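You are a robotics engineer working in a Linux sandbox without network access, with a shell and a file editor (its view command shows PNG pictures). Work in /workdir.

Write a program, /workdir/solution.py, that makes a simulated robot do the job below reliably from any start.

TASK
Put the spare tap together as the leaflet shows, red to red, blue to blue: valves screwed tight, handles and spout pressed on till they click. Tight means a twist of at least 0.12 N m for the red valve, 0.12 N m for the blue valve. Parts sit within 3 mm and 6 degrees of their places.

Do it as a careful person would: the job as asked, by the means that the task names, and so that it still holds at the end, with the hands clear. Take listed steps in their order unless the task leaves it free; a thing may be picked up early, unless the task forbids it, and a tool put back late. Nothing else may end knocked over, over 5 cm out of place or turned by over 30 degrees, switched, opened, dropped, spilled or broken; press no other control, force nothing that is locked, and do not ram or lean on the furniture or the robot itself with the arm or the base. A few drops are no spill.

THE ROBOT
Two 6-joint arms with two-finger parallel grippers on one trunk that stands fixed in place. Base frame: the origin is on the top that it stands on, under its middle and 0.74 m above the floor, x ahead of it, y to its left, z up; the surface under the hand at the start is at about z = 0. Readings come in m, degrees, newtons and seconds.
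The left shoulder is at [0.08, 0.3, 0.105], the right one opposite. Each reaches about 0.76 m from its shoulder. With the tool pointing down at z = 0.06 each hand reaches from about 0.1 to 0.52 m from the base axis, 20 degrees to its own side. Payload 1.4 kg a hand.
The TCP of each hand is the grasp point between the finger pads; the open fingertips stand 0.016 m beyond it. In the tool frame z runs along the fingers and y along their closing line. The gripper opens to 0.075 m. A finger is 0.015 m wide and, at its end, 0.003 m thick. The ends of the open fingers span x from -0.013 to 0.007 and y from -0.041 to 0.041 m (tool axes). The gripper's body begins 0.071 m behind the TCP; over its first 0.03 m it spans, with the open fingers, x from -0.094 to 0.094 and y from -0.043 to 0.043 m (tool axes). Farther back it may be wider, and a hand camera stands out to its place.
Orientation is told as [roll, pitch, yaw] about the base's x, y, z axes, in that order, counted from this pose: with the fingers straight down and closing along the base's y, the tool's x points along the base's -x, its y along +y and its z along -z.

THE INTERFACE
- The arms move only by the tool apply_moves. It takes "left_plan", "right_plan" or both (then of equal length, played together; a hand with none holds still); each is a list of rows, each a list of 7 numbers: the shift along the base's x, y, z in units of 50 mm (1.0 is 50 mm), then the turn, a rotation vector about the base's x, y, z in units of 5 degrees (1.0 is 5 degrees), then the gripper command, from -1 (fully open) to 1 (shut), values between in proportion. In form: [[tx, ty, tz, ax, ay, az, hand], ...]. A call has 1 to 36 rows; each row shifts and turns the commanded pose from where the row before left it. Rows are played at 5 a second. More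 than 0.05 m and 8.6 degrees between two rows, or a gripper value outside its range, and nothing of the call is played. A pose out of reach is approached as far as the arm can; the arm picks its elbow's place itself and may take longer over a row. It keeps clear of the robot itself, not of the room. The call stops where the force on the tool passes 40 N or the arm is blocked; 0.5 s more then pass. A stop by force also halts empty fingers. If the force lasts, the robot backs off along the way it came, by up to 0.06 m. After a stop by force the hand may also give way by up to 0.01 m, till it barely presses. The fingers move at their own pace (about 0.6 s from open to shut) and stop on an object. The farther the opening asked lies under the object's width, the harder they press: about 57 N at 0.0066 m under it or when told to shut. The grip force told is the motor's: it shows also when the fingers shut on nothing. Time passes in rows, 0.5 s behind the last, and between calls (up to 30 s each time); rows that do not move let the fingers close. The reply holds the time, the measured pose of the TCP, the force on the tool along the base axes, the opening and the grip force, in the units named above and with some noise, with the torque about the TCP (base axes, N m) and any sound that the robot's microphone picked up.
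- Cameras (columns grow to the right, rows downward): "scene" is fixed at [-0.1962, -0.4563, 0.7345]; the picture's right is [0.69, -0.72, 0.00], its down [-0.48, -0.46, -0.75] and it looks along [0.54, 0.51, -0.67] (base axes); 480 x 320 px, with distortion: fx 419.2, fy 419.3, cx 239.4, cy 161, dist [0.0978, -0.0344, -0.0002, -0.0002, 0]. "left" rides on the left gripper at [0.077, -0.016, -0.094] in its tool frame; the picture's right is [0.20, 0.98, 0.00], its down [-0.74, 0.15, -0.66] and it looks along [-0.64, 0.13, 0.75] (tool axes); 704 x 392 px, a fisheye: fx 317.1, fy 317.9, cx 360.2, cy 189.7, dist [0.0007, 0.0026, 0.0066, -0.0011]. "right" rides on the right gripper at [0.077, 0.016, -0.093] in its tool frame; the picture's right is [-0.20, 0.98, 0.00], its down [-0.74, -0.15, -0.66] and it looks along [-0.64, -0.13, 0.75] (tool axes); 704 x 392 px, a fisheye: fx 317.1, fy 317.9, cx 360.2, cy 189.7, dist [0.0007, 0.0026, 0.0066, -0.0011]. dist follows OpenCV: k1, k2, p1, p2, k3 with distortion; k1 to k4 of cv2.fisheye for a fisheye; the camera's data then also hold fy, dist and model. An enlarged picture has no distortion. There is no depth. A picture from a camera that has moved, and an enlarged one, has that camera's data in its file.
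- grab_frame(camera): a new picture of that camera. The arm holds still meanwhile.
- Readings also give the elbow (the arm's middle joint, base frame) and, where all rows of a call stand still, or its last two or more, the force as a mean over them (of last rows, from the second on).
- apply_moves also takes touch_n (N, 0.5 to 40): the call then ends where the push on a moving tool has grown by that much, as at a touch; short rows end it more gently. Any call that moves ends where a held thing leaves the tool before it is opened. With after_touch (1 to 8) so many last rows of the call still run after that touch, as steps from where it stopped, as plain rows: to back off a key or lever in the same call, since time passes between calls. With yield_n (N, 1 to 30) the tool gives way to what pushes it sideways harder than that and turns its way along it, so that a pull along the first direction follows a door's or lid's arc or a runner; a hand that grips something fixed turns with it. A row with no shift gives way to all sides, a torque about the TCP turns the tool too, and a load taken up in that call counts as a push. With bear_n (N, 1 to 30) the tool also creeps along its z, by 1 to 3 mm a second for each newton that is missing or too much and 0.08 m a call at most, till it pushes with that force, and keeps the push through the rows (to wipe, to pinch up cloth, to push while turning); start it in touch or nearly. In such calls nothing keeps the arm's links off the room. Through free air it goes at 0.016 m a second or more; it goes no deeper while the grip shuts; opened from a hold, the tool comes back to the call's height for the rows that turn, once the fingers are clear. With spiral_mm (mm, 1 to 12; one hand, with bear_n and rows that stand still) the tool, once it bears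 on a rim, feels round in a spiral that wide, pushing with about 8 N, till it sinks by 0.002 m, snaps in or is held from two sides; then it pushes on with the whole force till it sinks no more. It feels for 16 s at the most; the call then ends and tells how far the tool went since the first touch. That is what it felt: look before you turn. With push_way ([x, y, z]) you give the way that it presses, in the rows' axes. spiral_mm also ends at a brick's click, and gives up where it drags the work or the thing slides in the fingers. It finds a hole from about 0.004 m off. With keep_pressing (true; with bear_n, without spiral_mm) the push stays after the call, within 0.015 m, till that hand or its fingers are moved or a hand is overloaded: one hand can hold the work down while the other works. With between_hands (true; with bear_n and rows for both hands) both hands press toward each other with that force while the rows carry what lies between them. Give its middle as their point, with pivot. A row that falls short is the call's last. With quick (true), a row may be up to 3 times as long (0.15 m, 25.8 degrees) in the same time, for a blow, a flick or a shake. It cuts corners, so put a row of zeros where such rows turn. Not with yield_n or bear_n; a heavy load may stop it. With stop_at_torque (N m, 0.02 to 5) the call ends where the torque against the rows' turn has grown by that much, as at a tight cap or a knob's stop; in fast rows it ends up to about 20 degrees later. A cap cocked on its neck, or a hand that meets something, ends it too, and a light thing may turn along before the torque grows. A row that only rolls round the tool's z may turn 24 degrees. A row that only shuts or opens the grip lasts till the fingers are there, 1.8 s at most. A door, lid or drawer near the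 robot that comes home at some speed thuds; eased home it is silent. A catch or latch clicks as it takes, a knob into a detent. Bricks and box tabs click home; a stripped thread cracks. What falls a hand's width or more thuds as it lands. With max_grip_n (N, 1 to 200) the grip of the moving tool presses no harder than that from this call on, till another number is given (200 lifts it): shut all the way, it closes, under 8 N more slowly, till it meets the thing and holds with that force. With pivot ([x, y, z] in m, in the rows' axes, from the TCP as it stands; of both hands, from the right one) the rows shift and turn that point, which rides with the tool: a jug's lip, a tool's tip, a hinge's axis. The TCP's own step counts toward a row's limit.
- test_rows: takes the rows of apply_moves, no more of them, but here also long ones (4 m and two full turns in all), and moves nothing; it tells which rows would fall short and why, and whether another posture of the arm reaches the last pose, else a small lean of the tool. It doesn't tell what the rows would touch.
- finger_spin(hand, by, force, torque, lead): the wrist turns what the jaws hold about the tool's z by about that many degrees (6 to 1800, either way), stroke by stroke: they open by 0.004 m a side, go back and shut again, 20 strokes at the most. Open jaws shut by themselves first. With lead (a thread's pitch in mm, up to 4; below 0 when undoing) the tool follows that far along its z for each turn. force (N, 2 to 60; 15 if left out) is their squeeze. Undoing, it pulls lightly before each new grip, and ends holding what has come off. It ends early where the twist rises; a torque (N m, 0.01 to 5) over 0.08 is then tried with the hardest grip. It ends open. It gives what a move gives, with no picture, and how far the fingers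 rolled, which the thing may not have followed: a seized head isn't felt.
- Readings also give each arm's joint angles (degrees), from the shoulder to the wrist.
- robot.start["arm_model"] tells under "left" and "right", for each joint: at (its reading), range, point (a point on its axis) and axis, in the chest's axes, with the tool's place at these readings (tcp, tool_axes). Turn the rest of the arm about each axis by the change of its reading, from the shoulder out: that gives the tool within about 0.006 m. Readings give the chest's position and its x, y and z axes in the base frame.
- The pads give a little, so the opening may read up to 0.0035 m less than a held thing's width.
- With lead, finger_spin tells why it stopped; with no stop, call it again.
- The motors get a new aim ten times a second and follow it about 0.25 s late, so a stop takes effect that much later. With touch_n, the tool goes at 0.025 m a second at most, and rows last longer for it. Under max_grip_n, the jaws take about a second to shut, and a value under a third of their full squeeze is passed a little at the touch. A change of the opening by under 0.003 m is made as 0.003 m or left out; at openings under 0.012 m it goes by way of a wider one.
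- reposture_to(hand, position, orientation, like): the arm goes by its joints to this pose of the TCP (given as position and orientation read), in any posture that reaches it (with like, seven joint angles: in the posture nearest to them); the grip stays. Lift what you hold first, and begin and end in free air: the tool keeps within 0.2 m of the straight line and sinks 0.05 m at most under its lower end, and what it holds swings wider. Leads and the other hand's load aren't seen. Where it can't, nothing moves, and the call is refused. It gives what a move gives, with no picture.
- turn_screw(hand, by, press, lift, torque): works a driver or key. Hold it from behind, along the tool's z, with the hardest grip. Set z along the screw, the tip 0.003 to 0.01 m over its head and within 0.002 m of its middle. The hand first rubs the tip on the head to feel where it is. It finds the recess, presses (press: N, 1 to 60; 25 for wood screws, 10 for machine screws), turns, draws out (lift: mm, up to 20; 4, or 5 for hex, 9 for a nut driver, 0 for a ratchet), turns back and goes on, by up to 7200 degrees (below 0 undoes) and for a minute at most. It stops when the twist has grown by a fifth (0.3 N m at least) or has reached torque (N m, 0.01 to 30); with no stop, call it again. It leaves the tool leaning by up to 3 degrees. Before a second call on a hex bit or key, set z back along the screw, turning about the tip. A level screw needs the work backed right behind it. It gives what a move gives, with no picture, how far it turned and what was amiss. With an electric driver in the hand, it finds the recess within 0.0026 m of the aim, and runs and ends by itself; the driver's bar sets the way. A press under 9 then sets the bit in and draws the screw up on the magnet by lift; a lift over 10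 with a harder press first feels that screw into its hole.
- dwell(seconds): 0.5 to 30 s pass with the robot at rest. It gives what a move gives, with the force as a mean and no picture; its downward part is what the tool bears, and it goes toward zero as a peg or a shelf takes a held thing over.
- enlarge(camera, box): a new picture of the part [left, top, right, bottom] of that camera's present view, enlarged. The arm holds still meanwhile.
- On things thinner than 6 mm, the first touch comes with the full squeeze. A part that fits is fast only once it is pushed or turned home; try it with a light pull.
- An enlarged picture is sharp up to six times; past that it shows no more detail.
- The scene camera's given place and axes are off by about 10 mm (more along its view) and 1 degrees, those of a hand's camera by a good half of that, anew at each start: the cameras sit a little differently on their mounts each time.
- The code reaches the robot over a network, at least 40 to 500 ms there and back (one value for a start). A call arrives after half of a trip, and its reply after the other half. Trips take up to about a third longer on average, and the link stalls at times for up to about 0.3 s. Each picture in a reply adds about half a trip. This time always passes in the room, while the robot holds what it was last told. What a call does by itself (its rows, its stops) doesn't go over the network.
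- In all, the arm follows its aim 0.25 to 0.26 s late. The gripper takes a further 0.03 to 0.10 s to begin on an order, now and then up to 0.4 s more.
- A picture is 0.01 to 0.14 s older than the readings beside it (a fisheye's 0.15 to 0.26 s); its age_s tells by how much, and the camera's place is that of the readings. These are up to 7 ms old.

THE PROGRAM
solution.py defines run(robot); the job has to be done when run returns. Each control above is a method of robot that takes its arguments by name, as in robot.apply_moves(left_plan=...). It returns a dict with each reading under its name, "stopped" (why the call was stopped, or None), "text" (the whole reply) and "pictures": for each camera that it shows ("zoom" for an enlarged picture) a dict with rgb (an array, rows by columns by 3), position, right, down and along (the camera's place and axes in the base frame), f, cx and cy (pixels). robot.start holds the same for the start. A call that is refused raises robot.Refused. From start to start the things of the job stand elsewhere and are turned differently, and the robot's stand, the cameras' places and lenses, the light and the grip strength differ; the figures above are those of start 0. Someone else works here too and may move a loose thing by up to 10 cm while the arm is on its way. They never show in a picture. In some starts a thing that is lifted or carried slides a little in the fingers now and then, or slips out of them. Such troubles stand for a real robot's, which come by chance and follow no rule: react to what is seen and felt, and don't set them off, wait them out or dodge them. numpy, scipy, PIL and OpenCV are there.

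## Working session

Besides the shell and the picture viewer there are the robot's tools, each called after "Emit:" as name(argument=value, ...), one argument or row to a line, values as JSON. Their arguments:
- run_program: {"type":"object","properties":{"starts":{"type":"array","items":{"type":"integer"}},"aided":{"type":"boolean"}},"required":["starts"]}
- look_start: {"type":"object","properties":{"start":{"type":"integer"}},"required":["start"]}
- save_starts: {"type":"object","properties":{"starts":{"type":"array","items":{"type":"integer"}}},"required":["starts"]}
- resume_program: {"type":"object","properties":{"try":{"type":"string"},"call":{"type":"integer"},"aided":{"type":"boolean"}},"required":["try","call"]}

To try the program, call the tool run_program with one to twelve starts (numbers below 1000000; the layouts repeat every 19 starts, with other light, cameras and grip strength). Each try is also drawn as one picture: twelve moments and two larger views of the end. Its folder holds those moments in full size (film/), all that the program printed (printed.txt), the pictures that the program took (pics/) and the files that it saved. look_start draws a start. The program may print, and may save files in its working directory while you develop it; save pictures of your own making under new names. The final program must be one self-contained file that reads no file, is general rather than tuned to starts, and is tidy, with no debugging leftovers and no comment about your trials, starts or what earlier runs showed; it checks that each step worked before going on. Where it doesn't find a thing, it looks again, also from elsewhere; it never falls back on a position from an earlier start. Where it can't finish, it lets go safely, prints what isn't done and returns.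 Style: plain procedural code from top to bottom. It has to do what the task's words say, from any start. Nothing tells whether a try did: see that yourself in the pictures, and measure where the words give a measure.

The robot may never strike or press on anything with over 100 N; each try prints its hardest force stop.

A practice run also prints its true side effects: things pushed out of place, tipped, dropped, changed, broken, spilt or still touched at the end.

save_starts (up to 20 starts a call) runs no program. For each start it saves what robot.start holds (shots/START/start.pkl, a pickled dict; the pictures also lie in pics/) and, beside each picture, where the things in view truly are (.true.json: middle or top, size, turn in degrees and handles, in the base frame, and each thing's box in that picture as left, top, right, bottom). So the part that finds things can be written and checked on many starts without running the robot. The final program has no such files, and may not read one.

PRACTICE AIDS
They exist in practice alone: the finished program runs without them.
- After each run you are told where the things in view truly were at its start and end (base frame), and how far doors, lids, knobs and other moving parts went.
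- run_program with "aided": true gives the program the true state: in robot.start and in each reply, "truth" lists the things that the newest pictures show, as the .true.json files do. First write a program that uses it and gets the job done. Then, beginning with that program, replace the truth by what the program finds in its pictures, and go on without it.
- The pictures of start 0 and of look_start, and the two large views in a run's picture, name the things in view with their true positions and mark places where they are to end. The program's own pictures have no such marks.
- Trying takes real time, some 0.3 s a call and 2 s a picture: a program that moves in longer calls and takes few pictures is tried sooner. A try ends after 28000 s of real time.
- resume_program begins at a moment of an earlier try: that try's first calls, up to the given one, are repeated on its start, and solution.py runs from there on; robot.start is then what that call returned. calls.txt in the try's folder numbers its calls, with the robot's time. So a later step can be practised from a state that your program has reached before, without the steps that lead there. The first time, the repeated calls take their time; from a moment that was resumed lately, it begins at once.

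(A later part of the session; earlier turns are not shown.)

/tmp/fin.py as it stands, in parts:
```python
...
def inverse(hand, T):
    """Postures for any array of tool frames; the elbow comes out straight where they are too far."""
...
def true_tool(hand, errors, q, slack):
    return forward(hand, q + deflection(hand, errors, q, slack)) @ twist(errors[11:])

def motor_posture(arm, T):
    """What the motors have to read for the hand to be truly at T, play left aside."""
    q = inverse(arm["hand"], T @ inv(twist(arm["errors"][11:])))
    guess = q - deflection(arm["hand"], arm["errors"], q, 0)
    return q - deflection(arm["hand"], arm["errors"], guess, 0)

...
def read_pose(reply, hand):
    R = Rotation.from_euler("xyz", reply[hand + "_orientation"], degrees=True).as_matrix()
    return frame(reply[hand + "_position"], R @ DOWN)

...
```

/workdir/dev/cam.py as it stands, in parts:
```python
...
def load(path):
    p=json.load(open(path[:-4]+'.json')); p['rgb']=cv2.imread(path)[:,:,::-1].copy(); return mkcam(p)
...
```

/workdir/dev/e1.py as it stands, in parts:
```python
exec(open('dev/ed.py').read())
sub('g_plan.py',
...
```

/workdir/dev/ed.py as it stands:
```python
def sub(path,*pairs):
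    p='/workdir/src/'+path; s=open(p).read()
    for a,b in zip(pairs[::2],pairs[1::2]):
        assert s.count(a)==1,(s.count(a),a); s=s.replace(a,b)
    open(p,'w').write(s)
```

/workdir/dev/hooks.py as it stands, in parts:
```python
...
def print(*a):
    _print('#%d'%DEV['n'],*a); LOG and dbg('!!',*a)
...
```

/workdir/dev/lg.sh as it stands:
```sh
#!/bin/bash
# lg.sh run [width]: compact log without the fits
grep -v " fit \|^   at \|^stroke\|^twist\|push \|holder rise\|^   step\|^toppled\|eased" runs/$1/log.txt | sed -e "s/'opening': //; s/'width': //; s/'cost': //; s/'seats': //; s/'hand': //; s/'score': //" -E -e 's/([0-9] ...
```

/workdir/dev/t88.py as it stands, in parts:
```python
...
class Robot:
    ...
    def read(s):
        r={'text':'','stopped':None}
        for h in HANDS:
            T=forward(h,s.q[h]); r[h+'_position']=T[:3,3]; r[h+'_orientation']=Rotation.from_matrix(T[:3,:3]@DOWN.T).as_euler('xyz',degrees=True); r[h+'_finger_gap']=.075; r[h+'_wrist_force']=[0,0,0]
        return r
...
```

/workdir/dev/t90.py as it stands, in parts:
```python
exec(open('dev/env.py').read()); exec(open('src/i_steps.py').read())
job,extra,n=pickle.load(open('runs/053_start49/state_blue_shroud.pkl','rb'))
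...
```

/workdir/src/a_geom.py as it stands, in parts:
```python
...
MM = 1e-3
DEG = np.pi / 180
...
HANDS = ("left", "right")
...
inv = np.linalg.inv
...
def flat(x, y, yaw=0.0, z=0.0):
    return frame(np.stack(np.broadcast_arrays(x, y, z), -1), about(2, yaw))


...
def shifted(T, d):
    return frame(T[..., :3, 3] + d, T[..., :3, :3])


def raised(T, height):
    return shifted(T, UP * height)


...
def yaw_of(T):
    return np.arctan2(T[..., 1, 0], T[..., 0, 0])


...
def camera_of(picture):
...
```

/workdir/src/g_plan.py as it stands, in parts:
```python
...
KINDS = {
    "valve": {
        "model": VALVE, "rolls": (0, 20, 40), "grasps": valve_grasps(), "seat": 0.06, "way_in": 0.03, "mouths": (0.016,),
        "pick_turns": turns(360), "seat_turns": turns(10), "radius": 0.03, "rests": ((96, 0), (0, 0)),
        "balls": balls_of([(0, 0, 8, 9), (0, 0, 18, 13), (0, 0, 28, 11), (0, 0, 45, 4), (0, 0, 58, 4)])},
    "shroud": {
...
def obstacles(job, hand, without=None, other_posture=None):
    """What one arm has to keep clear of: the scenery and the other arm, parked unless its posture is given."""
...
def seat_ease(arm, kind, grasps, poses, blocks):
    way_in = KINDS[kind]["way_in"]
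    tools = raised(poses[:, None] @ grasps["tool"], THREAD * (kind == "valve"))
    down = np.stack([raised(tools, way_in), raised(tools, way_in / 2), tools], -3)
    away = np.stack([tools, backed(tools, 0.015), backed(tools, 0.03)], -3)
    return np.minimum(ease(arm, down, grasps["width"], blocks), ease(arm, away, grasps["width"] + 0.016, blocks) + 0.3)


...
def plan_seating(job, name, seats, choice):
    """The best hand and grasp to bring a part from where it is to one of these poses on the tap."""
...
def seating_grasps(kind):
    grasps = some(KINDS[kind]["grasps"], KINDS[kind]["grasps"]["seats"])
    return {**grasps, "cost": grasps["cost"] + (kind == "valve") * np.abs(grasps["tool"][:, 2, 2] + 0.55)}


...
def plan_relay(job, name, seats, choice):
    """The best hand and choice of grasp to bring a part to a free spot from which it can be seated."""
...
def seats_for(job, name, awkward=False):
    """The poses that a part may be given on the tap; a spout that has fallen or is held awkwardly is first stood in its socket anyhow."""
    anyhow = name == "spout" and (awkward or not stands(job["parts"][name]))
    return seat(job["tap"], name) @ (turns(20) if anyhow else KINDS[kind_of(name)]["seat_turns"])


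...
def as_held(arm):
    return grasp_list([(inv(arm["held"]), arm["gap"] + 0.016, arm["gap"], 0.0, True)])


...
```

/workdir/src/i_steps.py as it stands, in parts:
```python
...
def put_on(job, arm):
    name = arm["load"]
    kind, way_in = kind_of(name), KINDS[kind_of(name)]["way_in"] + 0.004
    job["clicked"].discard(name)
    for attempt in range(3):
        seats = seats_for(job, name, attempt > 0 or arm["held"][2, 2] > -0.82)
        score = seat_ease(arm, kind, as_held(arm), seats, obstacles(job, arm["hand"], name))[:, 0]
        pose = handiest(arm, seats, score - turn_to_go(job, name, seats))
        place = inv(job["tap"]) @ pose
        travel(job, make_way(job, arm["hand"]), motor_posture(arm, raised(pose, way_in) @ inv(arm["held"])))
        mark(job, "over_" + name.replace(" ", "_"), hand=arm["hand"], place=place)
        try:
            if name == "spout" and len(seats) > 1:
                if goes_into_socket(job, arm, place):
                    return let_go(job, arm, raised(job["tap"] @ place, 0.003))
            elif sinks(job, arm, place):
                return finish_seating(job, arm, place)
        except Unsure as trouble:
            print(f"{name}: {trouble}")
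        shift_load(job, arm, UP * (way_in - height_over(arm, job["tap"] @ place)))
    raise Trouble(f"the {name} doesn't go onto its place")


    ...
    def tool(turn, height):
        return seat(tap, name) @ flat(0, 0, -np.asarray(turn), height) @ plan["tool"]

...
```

Emit:
run_program(
  starts=[66,68,71,74],
  aided=true,
)

```text
start 66: the program ran to its end; ended at 900 s after 504 calls; force stops 0; side effects: none; picture: runs/058_start66/film.png
truly, at the start (base frame, m): valve shroud middle [0.127, 0.172, 0.014], turned -59.0 degrees; valve shroud middle [0.24, 0.461, 0.014], turned -158.0 degrees; red valve middle [0.399, 0.042, 0.013], turned 109.0 degrees; red cross handle middle [0.37, 0.281, 0.014], turned -6.0 degrees; blue valve middle [0.339, -0.241, 0.013], turned 152.0 degrees; blue cross handle middle [0.364, 0.174, 0.014], turned 99.0 degrees; swan spout middle [0.148, -0.049, 0.089], turned -65.0 degrees; tap leaflet middle [0.548, 0.18, 0.133], turned -90.0 degrees; valve holder middle [0.228, -0.088, 0.014], turned -61.0 degrees; filter spout middle [0.337, 0.648, 0.085], turned -30.0 degrees; spout holder middle [0.31, 0.68, 0.013], turned -90.0 degrees; hose connector middle [0.27, 0.68, 0.036], turned -90.0 degrees
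truly, at the end (base frame, m): valve shroud middle [0.24, 0.258, 0.09], turned -51.0 degrees; valve shroud middle [0.24, 0.102, 0.09], turned -157.0 degrees; red cross handle middle [0.24, 0.258, 0.12], turned 1.0 degrees; blue cross handle middle [0.24, 0.102, 0.12], turned 0.0 degrees; swan spout middle [0.191, 0.18, 0.145], turned -90.0 degrees; filter spout middle [0.337, 0.648, 0.085], turned -30.0 degrees; tap leaflet middle [0.548, 0.18, 0.133], turned -90.0 degrees; spout holder middle [0.31, 0.68, 0.013], turned -90.0 degrees; flow knob middle [0.18, 0.68, 0.011], turned -90.0 degrees; valve holder middle [0.228, -0.09, 0.014], turned -60.0 degrees
#236 red shroud: the red shroud has slipped from the fingers
#332 red handle: the red handle has slipped from the fingers
#504 DONE 7

start 68: the program ran to its end; ended at 800 s after 466 calls; force stops 0; side effects: none; picture: runs/058_start68/film.png
truly, at the start (base frame, m): valve shroud middle [0.467, 0.36, 0.014], turned -2.0 degrees; valve shroud middle [0.147, 0.29, 0.014], turned 104.0 degrees; red valve middle [0.453, -0.039, 0.013], turned 111.0 degrees; red cross handle middle [0.406, 0.21, 0.014], turned -48.0 degrees; blue valve middle [0.34, -0.335, 0.011], turned -62.0 degrees; blue cross handle middle [0.273, 0.279, 0.014], turned -108.0 degrees; swan spout middle [0.274, -0.099, 0.089], turned -99.0 degrees; valve holder middle [0.319, -0.176, 0.014], turned -95.0 degrees; filter spout middle [0.387, 0.548, 0.085], turned -30.0 degrees; tap leaflet middle [0.608, 0.092, 0.133], turned -87.0 degrees; spout holder middle [0.36, 0.58, 0.013], turned -90.0 degrees; hose connector middle [0.32, 0.58, 0.036], turned -90.0 degrees; filter housing middle [0.425, 0.685, 0.051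], turned -90.0 degrees; filter housing middle [0.33, 0.685, 0.051], turned -90.0 degrees
truly, at the end (base frame, m): valve shroud middle [0.29, 0.158, 0.09], turned -16.0 degrees; valve shroud middle [0.29, 0.001, 0.09], turned 105.0 degrees; red cross handle middle [0.29, 0.158, 0.12], turned -90.0 degrees; blue cross handle middle [0.29, 0.002, 0.12], turned -180.0 degrees; swan spout middle [0.241, 0.079, 0.145], turned -89.0 degrees; filter spout middle [0.387, 0.548, 0.085], turned -30.0 degrees; spout holder middle [0.36, 0.58, 0.013], turned -90.0 degrees; filter housing middle [0.235, 0.685, 0.051], turned -90.0 degrees; valve holder middle [0.318, -0.176, 0.014], turned -94.0 degrees; filter housing middle [0.33, 0.685, 0.051], turned -90.0 degrees
#466 DONE 7

start 71: the program ran to its end; ended at 1208 s after 623 calls; force stops 0; side effects: none; picture: runs/058_start71/film.png
truly, at the start (base frame, m): valve shroud middle [0.189, 0.146, 0.014], turned 34.0 degrees; valve shroud middle [0.216, 0.492, 0.014], turned 92.0 degrees; red valve middle [0.405, -0.178, 0.013], turned 175.0 degrees; red cross handle middle [0.421, 0.254, 0.014], turned 89.0 degrees; blue valve middle [0.406, -0.034, 0.012], turned -159.0 degrees; blue cross handle middle [0.191, 0.404, 0.014], turned 14.0 degrees; swan spout middle [0.292, -0.014, 0.089], turned -78.0 degrees; valve holder middle [0.362, -0.071, 0.014], turned -74.0 degrees; tap leaflet middle [0.59, 0.086, 0.133], turned -89.0 degrees; filter spout middle [0.387, 0.648, 0.085], turned -30.0 degrees; hose connector middle [0.32, 0.68, 0.036], turned -90.0 degrees; spout holder middle [0.36, 0.68, 0.013], turned -90.0 degrees
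truly, at the end (base frame, m): valve shroud middle [0.29, 0.259, 0.09], turned 139.0 degrees; valve shroud middle [0.289, 0.102, 0.09], turned -58.0 degrees; red cross handle middle [0.29, 0.258, 0.12], turned 91.0 degrees; blue cross handle middle [0.29, 0.102, 0.12], turned 0.0 degrees; swan spout middle [0.241, 0.18, 0.145], turned -90.0 degrees; filter spout middle [0.387, 0.648, 0.085], turned -30.0 degrees; hose connector middle [0.32, 0.68, 0.036], turned -90.0 degrees; flow knob middle [0.23, 0.68, 0.011], turned -90.0 degrees; spout holder middle [0.36, 0.68, 0.013], turned -90.0 degrees; filter housing middle [0.235, 0.785, 0.051], turned -90.0 degrees
#330 red shroud: the red shroud isn't where it was
#623 DONE 7

start 74: the program ran to its end; ended at 1059 s after 527 calls; force stops 0; side effects: none; picture: runs/058_start74/film.png
truly, at the start (base frame, m): valve shroud middle [0.336, 0.085, 0.014], turned 82.0 degrees; valve shroud middle [0.324, 0.331, 0.014], turned -171.0 degrees; red valve middle [0.365, 0.013, 0.013], turned 32.0 degrees; red cross handle middle [0.357, 0.203, 0.014], turned 115.0 degrees; blue valve middle [0.254, -0.231, 0.011], turned -17.0 degrees; blue cross handle middle [0.214, 0.295, 0.014], turned 154.0 degrees; swan spout middle [0.31, -0.071, 0.089], turned -89.0 degrees; valve holder middle [0.367, -0.14, 0.014], turned -85.0 degrees; filter spout middle [0.337, 0.548, 0.085], turned -30.0 degrees; tap leaflet middle [0.553, 0.059, 0.133], turned -89.0 degrees; spout holder middle [0.31, 0.58, 0.013], turned -90.0 degrees; hose connector middle [0.27, 0.58, 0.036], turned -90.0 degrees; filter housing middle [0.375, 0.685, 0.051], turned -90.0 degrees; filter housing middle [0.28, 0.685, 0.051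], turned -90.0 degrees; filter housing middle [0.185, 0.685, 0.051], turned -90.0 degrees
truly, at the end (base frame, m): valve shroud middle [0.24, 0.158, 0.09], turned 36.0 degrees; valve shroud middle [0.24, 0.003, 0.09], turned -111.0 degrees; red cross handle middle [0.24, 0.158, 0.12], turned 0.0 degrees; blue cross handle middle [0.24, 0.002, 0.12], turned -180.0 degrees; swan spout middle [0.191, 0.08, 0.145], turned -90.0 degrees; filter spout middle [0.337, 0.548, 0.085], turned -30.0 degrees; hose connector middle [0.27, 0.58, 0.036], turned -90.0 degrees; flow knob middle [0.18, 0.58, 0.011], turned -90.0 degrees; spout holder middle [0.31, 0.58, 0.013], turned -90.0 degrees; filter housing middle [0.28, 0.685, 0.051], turned -90.0 degrees; filter housing middle [0.185, 0.685, 0.051], turned -90.0 degrees; filter housing middle [0.375, 0.685, 0.051], turned -90.0 degrees; valve holder middle [0.368, -0.14, 0.014], turned -85.0 degrees
#29 red valve: the red valve isn't where it was
#527 DONE 7
```

```bash
cd /workdir; cat > dev/pl.py <<'P'
# pl.py run t0 t1: the pictures of a run in a span of time
import glob,json,sys,numpy as np
run,t0,t1=sys.argv[1],float(sys.argv[2]),float(sys.argv[3])
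calls=[l.split() for l in open(f'runs/{run}/calls.txt')]
pc=[c for c in calls if c[3] in('grab_frame','enlarge')]
fs=[f for f in sorted(glob.glob(f'runs/{run}/pics/*.json')) if '/000_' not in f]
for c,f in zip(pc,fs):
    if t0<float(c[1])<t1 and 'zoom' not in f:
        d=json.load(open(f)); p=np.array(d['position'])
        print(c[0],c[1],f.split('/')[-1][:-5],(p*1e3).round().astype(int).tolist(),end=' | ')
print()
P
python3 dev/pl.py 057_start66 770 1711; bash dev/lg.sh 058_start66 | grep -A24 "mark spout"
```

```text
444 776.7 490_left [315, 188, 467] | 446 779.0 492_left [181, 111, 441] | 448 781.7 494_left [238, 221, 460] | 450 785.7 496_left [190, 454, 448] | 452 788.4 498_left [248, 368, 424] | 455 798.1 502_right [241, -411, 392] | 457 805.8 504_right [312, -189, 464] | 459 808.0 506_right [185, -113, 440] | 461 810.7 508_right [238, -225, 460] | 463 814.8 510_right [189, -453, 447] | 465 817.3 512_right [254, -366, 420] | 467 828.6 514_left [145, 166, 300] | 472 844.3 520_right [194, -20, 244] | 478 850.2 526_right [188, -15, 227] | 484 856.2 532_right [183, -10, 210] | 493 865.7 541_right [195, -11, 230] | 501 874.3 549_right [195, -12, 248] | 503 875.8 551_right [195, -12, 248] | 506 878.3 554_right [185, -7, 249] | 516 903.5 565_left [237, 408, 394] | 518 911.2 567_left [313, 188, 466] | 520 913.5 569_left [180, 112, 443] | 522 916.1 571_left [240, 222, 457] | 524 920.2 573_left [186, 453, 448] | 526 922.7 575_left [252, 364, 422] | 529 932.3 579_right [239, -410, 392] | 531 940.0 581_right [315, -190, 465] | 533 942.2 583_right [181, -110, 438] | 535 944.9 585_right [244, -228, 458] | 537 948.8 587_right [184, -452, 446] | 539 951.2 589_right [252, -364, 421] | 541 961.5 591_left [143, 169, 306] | 546 976.4 596_right [191, -20, 247] | 551 982.4 602_right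 [163, -18, 232] | 558 989.9 609_right [156, -11, 222] | 567 1003.3 618_right [185, 2, 244] | 575 1011.7 626_right [184, 1, 263] | 577 1013.2 628_right [184, 1, 263] | 580 1016.3 631_right [144, 2, 259] | 590 1058.5 642_left [240, 409, 393] | 592 1066.2 644_left [315, 188, 466] | 594 1068.5 646_left [179, 111, 443] | 596 1071.2 648_left [240, 223, 457] | 598 1075.2 650_left [186, 452, 446] | 600 1077.9 652_left [254, 364, 422] | 603 1087.5 655_right [241, -411, 393] | 605 1095.2 657_right [314, -190, 467] | 607 1097.5 660_right [182, -113, 439] | 609 1100.1 662_right [244, -225, 457] | 611 1104.2 664_right [187, -453, 444] | 613 1106.6 666_right [248, -367, 423] | 615 1116.1 668_left [43, 138, 323] | 620 1135.1 673_right [242, -188, 345] | 624 1144.3 677_right [280, -21, 121] | 630 1150.2 683_right [274, -11, 107] | 638 1158.6 692_right [270, -8, 119] | 641 1166.2 695_right [368, -371, 98] | 650 1181.0 704_right [374, -277, 301] | 654 1189.4 708_right [373, -318, 155] | 660 1195.0 714_right [374, -319, 131] | 668 1203.5 722_right [377, -318, 143] | 671 1207.4 725_right [381, -330, 152] | 679 1219.2 734_right [362, -280, 300] | 684 1237.1 739_right [416, -250, 179] | 690 1242.9 745_right [414, -242, 160] | 696 1249.3 751_right [416, -232, 171] | 699 1256.8 754_right [414, -243, 188] | 707 1268.7 762_right [366, -277, 314] | 713 1288.3 769_left [366, -133, 76] | 719 1294.0 775_left [365, -132, 62] | 727 1303.9 783_left [367, -136, 77] | 732 1325.0 788_left [227, 215, 324] | 733 1325.3 789_right [64, -110, 289] | 737 1329.2 793_left [224, 216, 317] | 738 1329.5 794_right [64, -110, 288] | 742 1333.2 798_left [231, 227, 314] | 743 1333.6 799_right [64, -110, 288] | 746 1336.2 802_left [231, 228, 314] | 747 1336.5 803_right [64, -110, 288] | 758 1349.9 814_left [226, 232, 303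] | 759 1350.2 815_right [64, -110, 288] | 762 1368.5 819_left [230, 238, 300] | 763 1368.8 820_right [64, -110, 288] | 769 1390.4 826_left [192, 385, 104] | 777 1406.5 834_left [237, 410, 396] | 779 1414.2 836_left [314, 188, 464] | 781 1416.5 838_left [180, 112, 441] | 783 1419.2 840_left [240, 220, 460] | 785 1423.2 842_left [190, 455, 447] | 787 1425.9 844_left [248, 363, 423] | 790 1435.5 847_right [240, -408, 393] | 792 1443.2 850_right [314, -192, 463] | 794 1445.5 852_right [179, -112, 441] | 796 1448.2 854_right [245, -225, 459] | 798 1452.2 856_right [187, -453, 442] | 800 1454.7 858_right [252, -363, 421] | 802 1460.8 860_left [272, 465, 312] | 806 1472.4 864_left [190, 411, 98] | 810 1475.7 868_left [192, 419, 77] | 818 1484.1 876_left [194, 425, 93] | 824 1512.1 882_left [170, 190, 269] | 825 1512.6 883_right [379, -84, 218] | 829 1516.5 887_left [168, 184, 261] | 830 1517.0 888_right [379, -84, 218] | 835 1522.2 894_left [168, 187, 263] | 836 1522.6 895_right [380, -84, 218] | 847 1536.1 906_left [166, 188, 238] | 848 1536.5 907_right [380, -84, 218] | 856 1570.2 915_right [127, 30, 365] | 864 1609.0 924_left [243, 202, 282] | 868 1612.4 928_left [248, 202, 265] | 873 1617.2 933_left [256, 202, 249] | 882 1649.2 942_right [103, 23, 365] | 887 1666.3 947_left [218, 153, 275] | 892 1670.9 952_left [208, 148, 254] | 899 1677.5 959_left [202, 147, 239] | 902 1681.9 962_left [236, 141, 249] | 913 1703.8 974_right [196, -6, 396] | 
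== mark spout call 423 t 769.6
holder flat/toppled 0.81 0.0
in socket? 0.0
score 0.77
spout {0.04, 0.01, 0.41, True, 0.77, 'right', 'to_seat': False} [ 0.34 0. -0.94] [ 0.19 -0.02 0.03]
gap 0.01 0.01 [ 1.3 -0.1 1.5]
holder flat/toppled 0.79 0.0
in socket? 0.0
score 1.43
spout {0.04, 0.01, 0.24, True, 1.43, 'left', 'to_seat': True} [ 0.34 0. -0.94] [0.23 0.19 0.08]
gap 0.01 0.01 [0.2 1. 0.4]
== mark over_spout call 481 t 859.0
miss [ 0. 0.19 10. -0.18 -0.02 -0.07]
miss [ 0.3 0.06 0.53 -0.01 -0.07 0.05]
== mark lined_spout call 488 t 863.6
 #489 left {'bear_n': 4} F [-0.4, 0.2, 1.4] gap 0.01 | 
 sunk [0.72 3.01 3.89 1.28 0.55 0.34]
 #496 left {} F [2.1, 2.5, 18.1] gap 0.01 | heard: snap
== mark on_spout call 499 t 881.8
seat spout [-1.22 -0.81 1.28 -0.28 0.56 0.42]
!! DONE 7
```

```bash
cd /workdir; P=runs/057_start66/pics; python3 dev/sheet.py v/a.jpg 3 460 $P/520_right.png $P/541_right.png $P/549_right.png $P/554_right.png $P/591_left.png $P/618_right.png $P/631_right.png $P/668_left.png $P/673_right.png $P/692_right.png $P/695_right.png $P/725_right.png $P/754_right.png $P/815_right.png $P/826_left.png; grep -n -A32 "^def plan_transfer" src/g_plan.py; grep -n -A45 "^def plan_moving" src/g_plan.py
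```

```text
385:def plan_transfer(job, name):
386-    """Chooses hand and grasp to bring a part to its seat or, where none does that well, to a better spot first."""
387-    kind, seats = kind_of(name), seats_for(job, name)
388-    if loose_in_socket(job, name):
389-        return plan_turn(job)
390-    if props_holder(job, name):
391-        return plan_relay(job, name, seats, bow_grasps())
392-    plan = plan_seating(job, name, seats, seating_grasps(kind))
393-    if plan["score"] > 0.8 or in_place(job, name):
394-        return plan
395-    return max(plan, plan_relay(job, name, seats, KINDS[kind]["grasps"]), key=lambda plan: plan["score"])
396-
397-
398-def outlook(job, name, poses):
399-    """The score that the best plan for a part would have if some parts had these poses."""
400-    return plan_transfer({**job, "parts": job["parts"] | poses}, name)["score"]
401-
402-
403-def lies_to_roll(name, T):
404-    return kind_of(name) in ("valve", "shroud") and abs(T[2, 2]) < 0.3
405-
406-
407-def way_out(job, name, ahead):
408-    """The level shift that gives a small part more room, or brings it nearer to the arms; best of all one by which it rolls."""
409-    T, kind = job["parts"][name], kind_of(name)
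410-    if kind == "spout" or T[2, 3] > 0.05 or kind == "valve" and stands(T):
411-        return np.zeros(3)
412-    ways = np.vstack([np.zeros(3), about(2, np.arctan2(T[1, 2], T[0, 2]) + np.arange(90, 450, 45) * DEG)[..., 0]])
413-    balls, feet = KINDS[kind]["balls"], [drum(frame(arm_base(hand)), 110, 0, 100) for hand in HANDS]
414-    X = apply(T, balls[:, :3]) + np.multiply.outer(np.arange(0.025, ahead + MM, 0.025), ways[:, None])
415-    room = np.minimum(room_to(scenery(job, name) + feet, X, balls[:, 3]), ahead)
416-    too_far = np.maximum(np.min([norm(X.mean(-2) - arm_base(hand), axis=-1) for hand in HANDS], 0) - 0.52, 0)
417-    liking = np.r_[0.008, np.tile([0.006 * lies_to_roll(name, T), 0, 0, 0], 2)]
324:def plan_moving(job, name, spots, costs, choice):
325-    """The best hand and choice of grasp to bring a part to one of these spots, each of which has its drawback."""
326-    plans = []
327-    for arm in job["arms"].values():
328-        blocks = obstacles(job, arm["hand"], name)
329-        plans.append(best_transfer(arm, kind_of(name), choice, job["parts"][name], spots, blocks,
330-                                   lambda grasps: pick_ease(arm, grasps, spots, blocks) - costs[:, None]))
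331-    return max(plans, key=lambda plan: plan["score"])
332-
333-
334-def plan_relay(job, name, seats, choice):
335-    """The best hand and choice of grasp to bring a part to a free spot from which it can be seated."""
336-    kind, spots, onward = kind_of(name), free_spots(job, name), []
337-    for arm in job["arms"].values():
338-        grasps, blocks = seating_grasps(kind), obstacles(job, arm["hand"], name)
339-        tools = spots[0] @ grasps["tool"]
340-        grasps = some(grasps, (tips_height(tools, grasps["opening"]) > 0) & (tools[:, 2, 2] < -0.5))
341-        grasps = some(grasps, np.argsort(grasps["cost"])[:400 // len(seats)])
342-        seating = seat_ease(arm, kind, grasps, seats, blocks) - turn_to_go(job, name, seats)[:, None]
343-        onward.append((np.minimum(pick_ease(arm, grasps, spots, blocks), seating.max(0)) - grasps["cost"]).max(1))
344-    onward = np.max(onward, 0)
345-    spots = spots[onward > max(onward.max(initial=0) - 0.4, -3)]
346-    plan = plan_moving(job, name, *releases(kind, job["parts"][name], spots[::len(spots) // 40 + 1]), choice)
347-    return {**plan, "score": min(plan["score"], onward.max(initial=-9)) - 0.5, "to_seat": False}
348-
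349-
350-def sticks_in(holder, spout):
351-    """Whether a spout is in its holder, as one that stands lower than the tap has to be."""
352-    return stands(spout) and spout[2, 3] < 0.05 or holder is not None and any(
353-        apart(T, spout) < 0.035 and angle_between(T[:3, 2], spout[:3, 2]) < 15 * DEG for T in flipped(holder) @ SPOUT_HOLE)
354-
355-
356-def props_holder(job, name):
357-    return name == "spout" and not stands(job["parts"][name]) and sticks_in(job["things"].get("holder"), job["parts"][name])
358-
359-
360-def seats_for(job, name, awkward=False):
361-    """The poses that a part may be given on the tap; a spout that has fallen or is held awkwardly is first stood in its socket anyhow."""
362-    anyhow = name == "spout" and (awkward or not stands(job["parts"][name]))
363-    return seat(job["tap"], name) @ (turns(20) if anyhow else KINDS[kind_of(name)]["seat_turns"])
364-
365-
366-def plan_turn(job):
367-    """The best hand and grasp to turn a spout that stands loose in its socket, all the way to its seat or part of the way."""
368-    place = seat(job["tap"], "spout")
369-    to_go = yaw_of(inv(place) @ job["parts"]["spout"])
```

View /workdir/v/a.jpg

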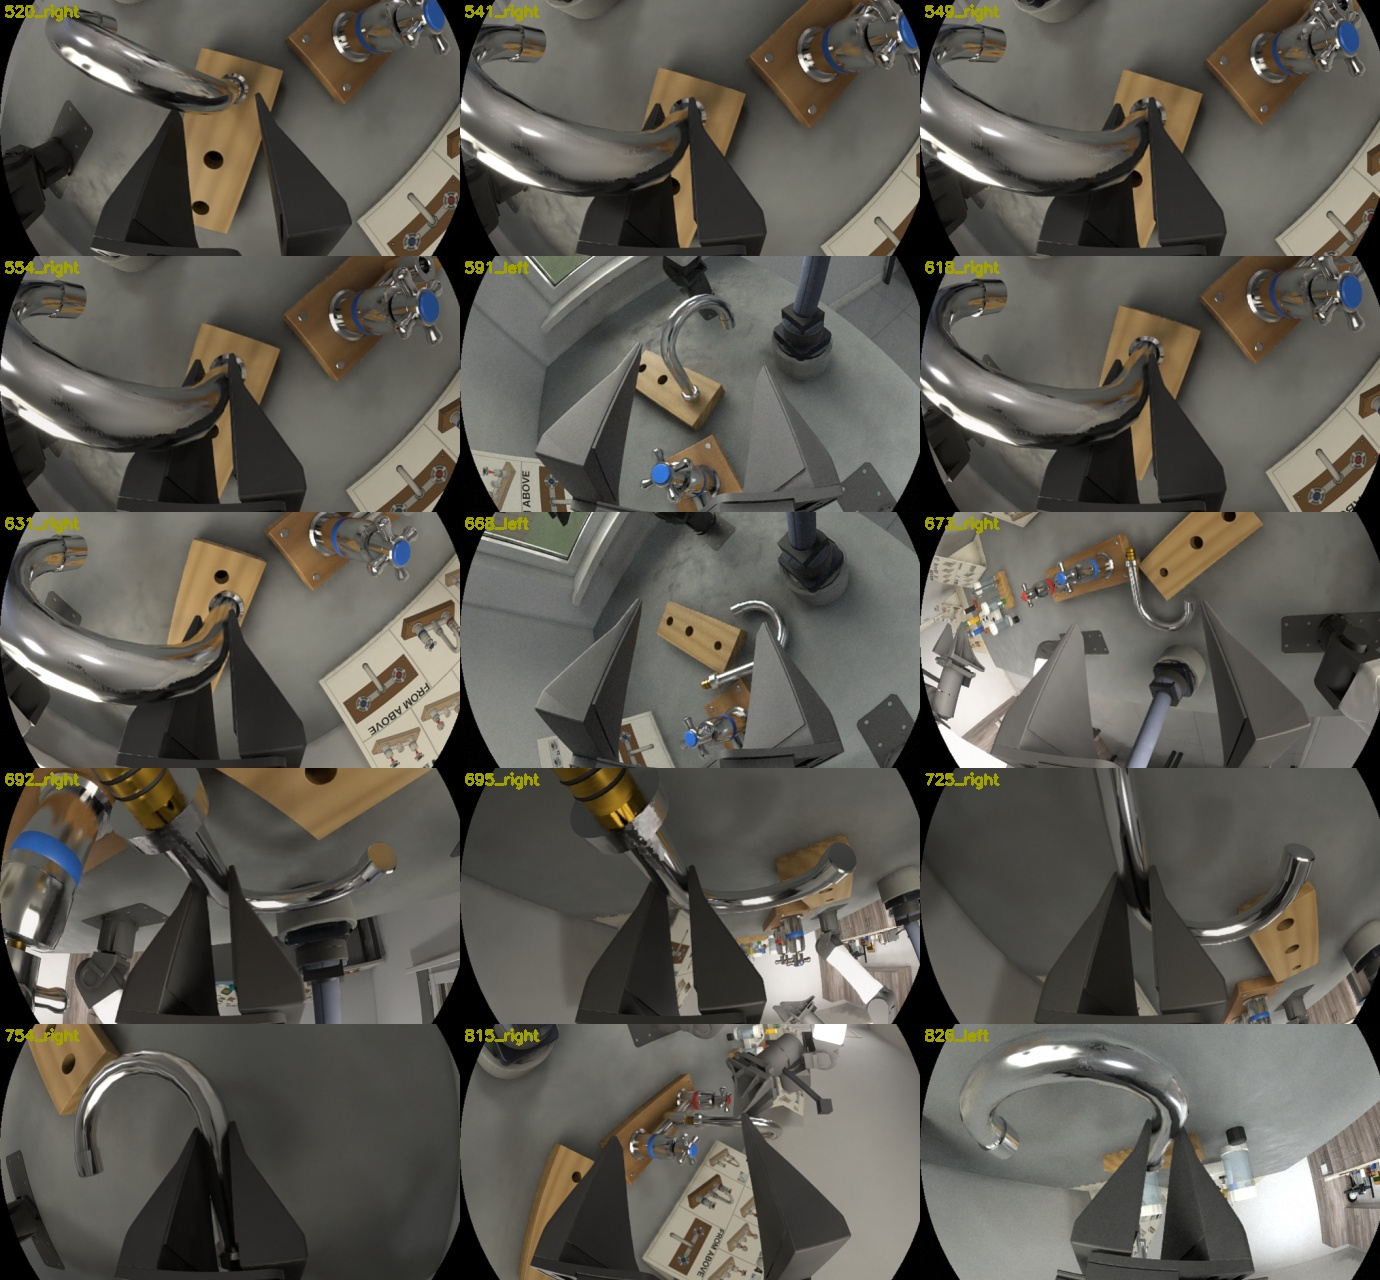

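```bash
cd /workdir; sed -n 195,322p src/g_plan.py; grep -n -A14 "^def releases" src/g_plan.py; cat dev/util.py | head -40
```

```text
def present_poses(job):
    return job["parts"] | {arm["load"]: tool_of(arm) @ arm["held"] for arm in job["arms"].values() if arm["load"]}


def scenery(job, without=None):
    """Everything on the table, but for one part."""
    tap = job["tap"]
    blocks = fixtures(job) + [drum(tap, 16, 0, 82), rod(*apply(tap, [(0, -0.07, 0.045), (0, 0.07, 0.045)]), 0.01)]
    blocks += [drum(post(tap, colour), radius, 0, top) for colour in COLOURS for radius, top in ((20, 76), (27, 30))]
    blocks += [drum(np.eye(4), 50, 0, 70), drum(np.eye(4), 35, 0, 900), rod(0 * UP, np.array([-0.3, 0, 0.9]), 0.04)]
    blocks += [block(flat(tap[0, 3] + BACK_WALL + 0.5, 0), (0.5, 2, 2))]
    blocks += [block(flat(0, tap[1, 3] - distance - 0.5), (2, 0.5, height)) for distance, height in WINDOW]
    blocks += [block(job["things"]["leaflet"] @ frame([0.075, 0, 0.132], about(1, 30 * DEG)) @ frame([0.05, 0, 0]), (0.052, 0.212, 0.155))]
    for name, T in present_poses(job).items():
        if name != without:
            blocks += part_blocks(kind_of(name), T) + [block(T @ frame([0.05, 0, 0.095]), (0.04, 0, 0.025), 0.0, 0.008)] * (name == "spout")
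    return blocks


def other_hand(hand):
    return HANDS[hand == "left"]


def mirrored(hand, degrees):
    """A posture that is given for the right arm."""
    return np.array(degrees) * DEG * ([1] * 6 if hand == "right" else [-1, 1, 1, 1, -1, -1])


PARKED = (-58, -38, 103, 82, 24, 111)


def obstacles(job, hand, without=None, other_posture=None):
    """What one arm has to keep clear of: the scenery and the other arm, parked unless its posture is given."""
    other = other_hand(hand)
    shoulder, elbow, wrist, tool = chain(other, mirrored(other, PARKED) if other_posture is None else other_posture)
    return scenery(job, without) + [
        drum(frame(arm_base(other)), 50, 0, 70), rod(shoulder, elbow, 0.06), rod((shoulder + elbow) / 2, elbow, 0.085),
        rod(elbow, wrist, 0.085), rod(wrist, tool[:3, 3], 0.08), rod(*apply(tool, [(-0.07, 0, -0.09), (0.085, 0, -0.1)]), 0.065)]


def ease(arm, tools, gaps, blocks):
    """How well a hand gets through each sequence of tool frames: up to 2, and -9 where it doesn't."""
    q = motor_posture(arm, tools)
    room = joint_room(q).min(-1)
    ok = (room > 1 * DEG) & (np.abs(np.diff(q, axis=-2)).max((-1, -2), initial=0) < 40 * DEG)
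    score, gaps = np.full(room.shape, -9.0), np.broadcast_to(gaps, room.shape)
    for gap in np.unique(gaps[ok]):
        these = ok & (gaps == gap)
        clear = np.concatenate([clearance(arm, chunk, hand_balls(arm["hand"], gap), blocks, True).min(-1)
                                for chunk in np.array_split(q[these], these.sum() // 200 + 1)])
        roomy = 1.5 * np.sqrt(np.clip(clear / 0.01, 0, 1)) + 0.5 * np.minimum(room[these] / (8 * DEG), 1)
        score[these] = np.where(clear > -0.004, roomy + 700 * np.minimum(clear, 0), -9)
    return score


STAND_OFF, LIFT = 0.04, 0.03


def pick_ease(arm, grasps, poses, blocks, floor=0.0):
    """For each pose of a part and each grasp: how well it can be taken or put down, the fingertips staying above a floor."""
    tools = poses[:, None] @ grasps["tool"]
    ways = np.stack([backed(tools, STAND_OFF), backed(tools, 0.018), tools, raised(tools, LIFT - 0.004)], -3)
    return np.where(tips_height(tools, grasps["opening"]) > floor, ease(arm, ways, grasps["opening"], blocks), -9)


def seat_ease(arm, kind, grasps, poses, blocks):
    way_in = KINDS[kind]["way_in"]
    tools = raised(poses[:, None] @ grasps["tool"], THREAD * (kind == "valve"))
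    down = np.stack([raised(tools, way_in), raised(tools, way_in / 2), tools], -3)
    away = np.stack([tools, backed(tools, 0.015), backed(tools, 0.03)], -3)
    return np.minimum(ease(arm, down, grasps["width"], blocks), ease(arm, away, grasps["width"] + 0.016, blocks) + 0.3)


def turning_ease(arm, grasps, pose, ends, blocks):
    """For each end and each grasp: how well the hand gets round with a spout that is turned in its hole."""
    angles = wrap(yaw_of(ends) - yaw_of(pose))[:, None] * np.linspace(0, 1, 8)
    return ease(arm, (pose @ flat(0, 0, angles))[:, None] @ grasps["tool"][:, None], grasps["width"], blocks)


def best_transfer(arm, kind, grasps, pose, ends, blocks, end_ease):
    """The best grasp, with the poses of the part at which it begins and ends; grasps like those that failed count less."""
    starts = pose @ (turns(30) if kind == "valve" and stands(pose) else KINDS[kind]["pick_turns"])
    pick = pick_ease(arm, grasps, starts, blocks, lowest_point(kind, pose) - 0.004 * (kind == "valve"))
    for failed in arm["failed"]:
        change = inv(failed) @ starts[:, None] @ grasps["tool"]
        pick -= 0.6 * (norm(change[..., :3, 3], axis=-1) < 0.012) * (np.trace(change[..., :3, :3], axis1=-2, axis2=-1) > 2.85)
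    shortlist = np.argsort(grasps["cost"] - pick.max(0))[:250]
    shortlist = shortlist[pick.max(0)[shortlist] > -9]
    if not len(shortlist) or not len(ends):
        return {"score": -9}
    pick, grasps = pick[:, None, shortlist], some(grasps, shortlist)
    put = end_ease(grasps)
    if kind == "spout" and stands(pose) and apart(pose, ends[0]) < 0.012:
        put = np.minimum(put, turning_ease(arm, grasps, pose, ends, blocks))
    score = 0.6 * np.minimum(pick, put) + 0.2 * (pick + put) - grasps["cost"]
    i, j, g = np.unravel_index(score.argmax(), score.shape)
    return {**some(grasps, g), "score": score.max(), "hand": arm["hand"], "start": starts[i], "end": ends[j]}


def plan_seating(job, name, seats, choice):
    """The best hand and grasp to bring a part from where it is to one of these poses on the tap."""
    kind, plans = kind_of(name), []
    for arm in job["arms"].values():
        blocks = obstacles(job, arm["hand"], name)
        plans.append(best_transfer(arm, kind, choice, job["parts"][name], seats, blocks,
                                   lambda grasps: seat_ease(arm, kind, grasps, seats, blocks) - turn_to_go(job, name, seats)[:, None]))
    return {**max(plans, key=lambda plan: plan["score"]), "to_seat": True}


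def turn_to_go(job, name, seats):
    """The drawback of standing the spout in its socket so that it has yet to be turned."""
    return (name == "spout") * np.interp(np.abs(yaw_of(inv(seat(job["tap"], name)) @ seats)) / DEG, (0, 10, 180), (0, 0.4, 1.4))


def seating_grasps(kind):
    grasps = some(KINDS[kind]["grasps"], KINDS[kind]["grasps"]["seats"])
    return {**grasps, "cost": grasps["cost"] + (kind == "valve") * np.abs(grasps["tool"][:, 2, 2] + 0.55)}


def releases(kind, pose, spots):
    """Poses at which to let a part go, and their drawbacks: one that has toppled is turned up as far as the hand can lean, just over a spot."""
    if "releases" not in KINDS[kind] or stands(pose):
        return spots, np.zeros(len(spots))
    ways = [(raised(resting(kind, side * tilt, spin), height), cost + 45 * height)
            for (tilt, spin, cost), side, height in product(KINDS[kind]["releases"], (-1, 1), (0, 0.005, 0.012, 0.025))]
    return np.concatenate([spots @ T for T, _ in ways]), np.repeat([cost for _, cost in ways], len(spots))

315:def releases(kind, pose, spots):
316-    """Poses at which to let a part go, and their drawbacks: one that has toppled is turned up as far as the hand can lean, just over a spot."""
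317-    if "releases" not in KINDS[kind] or stands(pose):
318-        return spots, np.zeros(len(spots))
319-    ways = [(raised(resting(kind, side * tilt, spin), height), cost + 45 * height)
320-            for (tilt, spin, cost), side, height in product(KINDS[kind]["releases"], (-1, 1), (0, 0.005, 0.012, 0.025))]
321-    return np.concatenate([spots @ T for T, _ in ways]), np.repeat([cost for _, cost in ways], len(spots))
322-
323-
324-def plan_moving(job, name, spots, costs, choice):
325-    """The best hand and choice of grasp to bring a part to one of these spots, each of which has its drawback."""
326-    plans = []
327-    for arm in job["arms"].values():
328-        blocks = obstacles(job, arm["hand"], name)
329-        plans.append(best_transfer(arm, kind_of(name), choice, job["parts"][name], spots, blocks,
import pickle,glob,sys,time,json
sys.path.insert(0,'/workdir/dev')
from sheet import sheet
np.set_printoptions(precision=2,suppress=True,linewidth=200,legacy="1.25")
def show(*a): pass
dbg=print
SC=np.array([1e3]*3+[1/DEG]*3)
def draw(cam,items,scale=1,gain=1,mask=False):
    im=cam['rgb'][:,:,::-1].astype(float)*gain
    if mask: im[cam['hidden']]=im[cam['hidden']]*.6+[60,0,0]
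    im=cv2.resize(np.clip(im,0,255).astype(np.uint8),None,fx=scale,fy=scale,interpolation=cv2.INTER_CUBIC)
    for model,T in items:
        X,D=edges_in(cam,model,T,3)
        for u in (project(cam,apply(T,X))+.5)*scale-.5: cv2.circle(im,(int(round(u[0])),int(round(u[1]))),0 if scale<3 else 1,(0,255,0),-1)
    return im
def read_tool(r,h): return frame(r[h+'_position'],Rotation.from_euler('xyz',r[h+'_orientation'],degrees=True).as_matrix()@DOWN)
def views(path):
    out=[]; hist={h:[] for h in HANDS}
    for n,k,r in pickle.load(open(path+'/log.pkl','rb')):
        if 'left_position' in r:
            R=r
            for h in HANDS: hist[h].append(inverse(h,read_tool(r,h)))
        if n in('grab_frame','enlarge') and k['camera']!='scene':
            h=k['camera']; c=prepare(camera_of(list(r['pictures'].values())[0])); c.update(hand=h,tool=read_tool(R,h),gap=R[h+'_finger_gap'],hist=list(hist[h]),truth=r.get('truth')); out.append(c)
    return out
def refine(data,fn,G,spread,sigmas=(3,2,1.5,1,1,1),px=3):
    G=dict(G); G0=dict(G); keys=list(spread); groups=[]
    for d in data:
        if not any(d['g'] is g for g in groups): groups.append(d['g'])
    N=len(keys)+6*len(groups)
    for sigma in sigmas:
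      for it in range(2):
        H=np.zeros((N,N)); b=np.zeros(N); q=[]
        for d in data:
            c=d['c']; T=d['g']['T']; o=len(keys)+6*[g is d['g'] for g in groups].index(True)
            eye=apply(inv(T),c['T'][:3,3]); step=px*d.get('k',1)*norm(eye)/c['f'][0]; m=fn(G)
            X,D=outline(m,eye,step); ok=shows(c,project(c,apply(T,X)))&in_sight(m,X,eye)
            uv,n=with_normals(c,T,X[ok],D[ok]); e,w=nearest_edges(c,uv,n,sigma*d.get('k',1)); q.append(w.mean())
            J=np.zeros((len(uv),N))
            for i,k in enumerate(keys):
```

```bash
cd /workdir; cat > dev/t91.py <<'P'
exec(open('dev/env.py').read())
from PIL import Image
job,extra,n=pickle.load(open('runs/058_start66/state_spout.pkl','rb'))
P='runs/057_start66/pics/'
def pic(f):
    d=json.load(open(f+'.json')); d['rgb']=np.array(Image.open(f+'.png').convert('RGB')); return d
R0={'left_position':[0.3987,0.2979,0.1312],'left_orientation':[-0.2,-0.2,0.1],'right_position':[0.3982,-0.2977,0.1311],'right_orientation':[0.2,-0.1,0.0]}
MOUNT={h:inv(read_pose(R0,h))@camera_of(pic(f'start0/pics/000_{h}'))['T'] for h in HANDS}
arm=job['arms']['right']; T=job['parts']['spout']; print('spout',T[:3,3],yaw_of(T)/DEG)
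for f in ('520','532','541','549','551','554','596','609','618','626','628','631'):
    q=inverse('right',camera_of(pic(P+f+'_right'))['T']@inv(MOUNT['right'])); tool=true_tool('right',arm['errors'],q,0*q)
    print(f,q/DEG,tool[:3,3]*1e3,tool[:3,2],tool[:3,1])
seats=seats_for(job,'spout')
for dx,dy,dw in ((0,0,0),(3,0,0),(-3,0,0),(0,3,0),(0,-3,0),(0,0,3),(0,0,-3)):
    job['parts']['spout']=shifted(T,np.array([dx,dy,0])*MM)@flat(0,0,dw*DEG)
    p=plan_seating(job,'spout',seats,seating_grasps('spout')); r=plan_relay(job,'spout',seats,KINDS['spout']['grasps'])
    print(dx,dy,dw,round(p['score'],2),p['hand'],p['tool'][:3,3]*1e3,p['tool'][:3,2],motor_posture(job['arms'][p['hand']],raised(seats[0],0.03)@p['tool'])/DEG,'relay',round(r['score'],2))
P
python3 dev/t91.py; grep -n -A28 "^def free_spots" src/g_plan.py
```

```text
spout [ 0.19 -0.02  0.03] -153.83439547363787
520 [ 37.56   8.73 105.57  73.12  29.6   71.93] [195.13 -35.25 122.17] [-0.37  0.28 -0.88] [0.55 0.84 0.04]
532 [ 40.44   9.87 112.65  62.86  30.99  74.78] [183.22 -22.32  87.95] [-0.37  0.3  -0.88] [0.54 0.84 0.06]
541 [ 38.83  11.9  107.53  69.76  33.61  72.55] [187.22 -22.44 106.5 ] [-0.43  0.31 -0.85] [0.54 0.84 0.03]
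549 [ 38.77  10.87 104.54  73.71  33.57  72.37] [187.18 -23.05 124.57] [-0.43  0.31 -0.85] [0.54 0.84 0.03]
551 [ 38.77  10.86 104.53  73.72  33.57  72.36] [187.2  -23.03 124.67] [-0.43  0.31 -0.85] [0.54 0.84 0.03]
554 [ 40.78   9.78 103.74  73.3   30.54  73.22] [184.53 -20.5  126.12] [-0.39  0.28 -0.88] [0.52 0.86 0.04]
596 [ 38.02   8.28 104.91  73.12  28.76  71.47] [195.84 -34.34 124.97] [-0.35  0.28 -0.89] [0.53 0.85 0.06]
609 [ 44.29   0.62 114.37  60.78  21.82  78.73] [180.92 -26.55 106.56] [-0.19  0.29 -0.94] [0.52 0.84 0.16]
618 [ 42.03   9.56 101.41  74.19  24.67  76.8 ] [192.88 -21.09 125.5 ] [-0.31  0.22 -0.92] [0.54 0.84 0.02]
626 [42.15  9.24 97.58 78.53 24.58 76.58] [191.93 -21.57 143.89] [-0.32  0.22 -0.92] [0.53 0.85 0.02]
628 [42.15  9.24 97.56 78.54 24.58 76.59] [191.96 -21.56 143.99] [-0.32  0.22 -0.92] [0.53 0.85 0.02]
631 [ 49.25  -0.01 101.21  73.14  11.67  82.2 ] [183.4  -24.41 152.99] [-0.06  0.19 -0.98] [0.49 0.86 0.14]
0 0 0 0.49 left [ 3.46 -2.   68.  ] [ 0.  0. -1.] [-34.71  -5.38  96.49  84.44  -0.37  -5.3 ] relay 0.79
3 0 0 0.49 left [ 3.46 -2.   68.  ] [ 0.  0. -1.] [-34.71  -5.38  96.49  84.44  -0.37  -5.3 ] relay 0.81
-3 0 0 0.49 left [ 3.46 -2.   68.  ] [ 0.  0. -1.] [-34.71  -5.38  96.49  84.44  -0.37  -5.3 ] relay 0.77
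0 3 0 0.49 left [ 3.46 -2.   68.  ] [ 0.  0. -1.] [-34.71  -5.38  96.49  84.44  -0.37  -5.3 ] relay 0.77
0 -3 0 0.49 left [ 3.46 -2.   68.  ] [ 0.  0. -1.] [-34.71  -5.38  96.49  84.44  -0.37  -5.3 ] relay 0.81
0 0 3 0.49 left [ 3.46 -2.   68.  ] [ 0.  0. -1.] [-34.71  -5.38  96.49  84.44  -0.37  -5.3 ] relay 0.56
0 0 -3 0.76 right [ 0.73 -0.87 69.87] [ 0.41 -0.49 -0.77] [ 52.72  42.14  48.46  77.57  41.2  108.62] relay 0.71
436:def free_spots(job, name):
437-    """Poses in which a part can be put down on open table; for a spout that stands, turned otherwise in its hole."""
438-    kind, T = kind_of(name), job["parts"][name]
439-    if name == "spout" and stands(T):
440-        spots = T @ flat(0, 0, np.outer((-1, 1), np.arange(0, 101, 10)) * DEG)
441-        free = room_to(scenery(job, name), apply(spots, SPOUT_LINE[3:]), 0.014) > 0.008
442-        free[:, 0] = True
443-        return spots[np.minimum.accumulate(free, 1)]
444-    x, y = (v.ravel() for v in np.meshgrid(np.arange(0.12, 0.45, 0.04), np.arange(-0.48, 0.49, 0.04)))
445-    blocks = scenery(job, name) + [drum(frame(arm_base(hand)), 95, 0, 100) for hand in HANDS]
446-    room = room_to(blocks, np.c_[x, y, 0 * x + 0.015][:, None], 0.0)
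447-    free = (room >= min(max(0.055, KINDS[kind]["radius"] + 0.015), np.sort(room)[-8])) & (np.abs(y - job["tap"][1, 3]) < 0.45)
448-    rest = {"valve": on_its_side(0, 0, 0), "spout": resting("spout", 90, 90 * np.sign(T[2, 1]))}.get(kind, np.eye(4))
449-    return flat(x[free, None], y[free, None], np.arange(0, 360, 30) * DEG).reshape(-1, 4, 4) @ rest
450-
451-
452-SPARE_TURN = 30 * DEG
453-
454-
455-def plan_strokes(job, name):
456-    """Chooses a hand, its grasp on a valve in its post at the start of a stroke, the stroke's angle and a way to come by."""
457-    yaws, plans = np.arange(360, 0, -10) * DEG, []
458-    place = seat(job["tap"], name)
459-    for arm, lean in product(job["arms"].values(), (0, -15, 15, -30, 30)):
460-        blocks = obstacles(job, arm["hand"], name)
461-        grasps = flat(0, 0, yaws) @ upright_grasp(lean, 21.5, 28)
462-        turning = ease(arm, np.stack([place @ grasps, raised(place, THREAD) @ grasps], 1), 0.04, blocks)
463-        for way in np.array([(0, 0, -50), (-35, 0, -10), (35, 0, -10)]) * MM:
464-            tools = np.stack([raised(place, THREAD) @ grasps @ frame(way * t) for t in (1, 0.5)], 1)
```

```bash
cd /workdir; cat > /tmp/e.py <<'P'
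exec(open('dev/ed.py').read())
sub('i_steps.py', '''        seats = seats_for(job, name, attempt > 0 or arm["held"][2, 2] > -0.82)
        score = seat_ease(arm, kind, as_held(arm), seats, obstacles(job, arm["hand"], name))[:, 0]
''', '''        for awkward in (attempt > 0 or arm["held"][2, 2] > -0.82, True):
            seats = seats_for(job, name, awkward)
            score = seat_ease(arm, kind, as_held(arm), seats, obstacles(job, arm["hand"], name))[:, 0]
            if score.max() > -3:
                break
''')
P
python3 /tmp/e.py; cat > dev/t92.py <<'P'
exec(open('dev/t91.py').read().split("for f in ('520'")[0])
for f in ('532',):
    q=inverse('right',camera_of(pic(P+f+'_right'))['T']@inv(MOUNT['right'])); tool=true_tool('right',arm['errors'],q,0*q)
    for dw in (-8,-4,0,4,8):
        arm.update(held=inv(tool)@T@flat(0,0,dw*DEG),gap=0.017,load='spout')
        print(dw,[seat_ease(arm,'spout',as_held(arm),seats_for(job,'spout',a),obstacles(job,'right','spout'))[:,0].round(1) for a in (False,True)])
P
python3 dev/t92.py; python3 dev/pl.py 057_start74 200 420
```

```text
spout [ 0.19 -0.02  0.03] -153.83439547363787
-8 [array([1.8]), array([ 1.8, -9. , -9. , -9. , -9. , -9. , -9. , -9. , -9. , -9. , -9. , -9. , -9. , -9. , -9. , -9. , -9. , -9. ])]
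-4 [array([-9.]), array([-9., -9., -9., -9., -9., -9., -9., -9., -9., -9., -9., -9., -9., -9., -9., -9., -9., -9.])]
0 [array([-9.]), array([-9., -9., -9., -9., -9., -9., -9., -9., -9., -9., -9., -9., -9., -9., -9., -9., -9., -9.])]
4 [array([-9.]), array([-9., -9., -9., -9., -9., -9., -9., -9., -9., -9., -9., -9., -9., -9., -9., -9., -9., -9.])]
8 [array([-9.]), array([-9., -9., -9., -9., -9., -9., -9., -9., -9., -9., -9., -9., -9., -9., -9., -9., -9., -9.])]
96 207.5 118_left [183, 106, 251] | 100 212.6 122_left [184, 109, 201] | 155 340.8 185_left [186, 110, 253] | 159 352.8 190_right [275, -237, 205] | 163 360.3 194_right [277, -236, 176] | 167 365.3 198_right [276, -224, 156] | 179 391.2 212_left [237, 409, 394] | 181 399.3 214_left [312, 190, 466] | 183 402.0 216_left [180, 110, 443] | 185 405.2 218_left [242, 224, 458] | 187 409.5 220_left [184, 452, 447] | 189 412.5 223_left [249, 366, 423] | 
```

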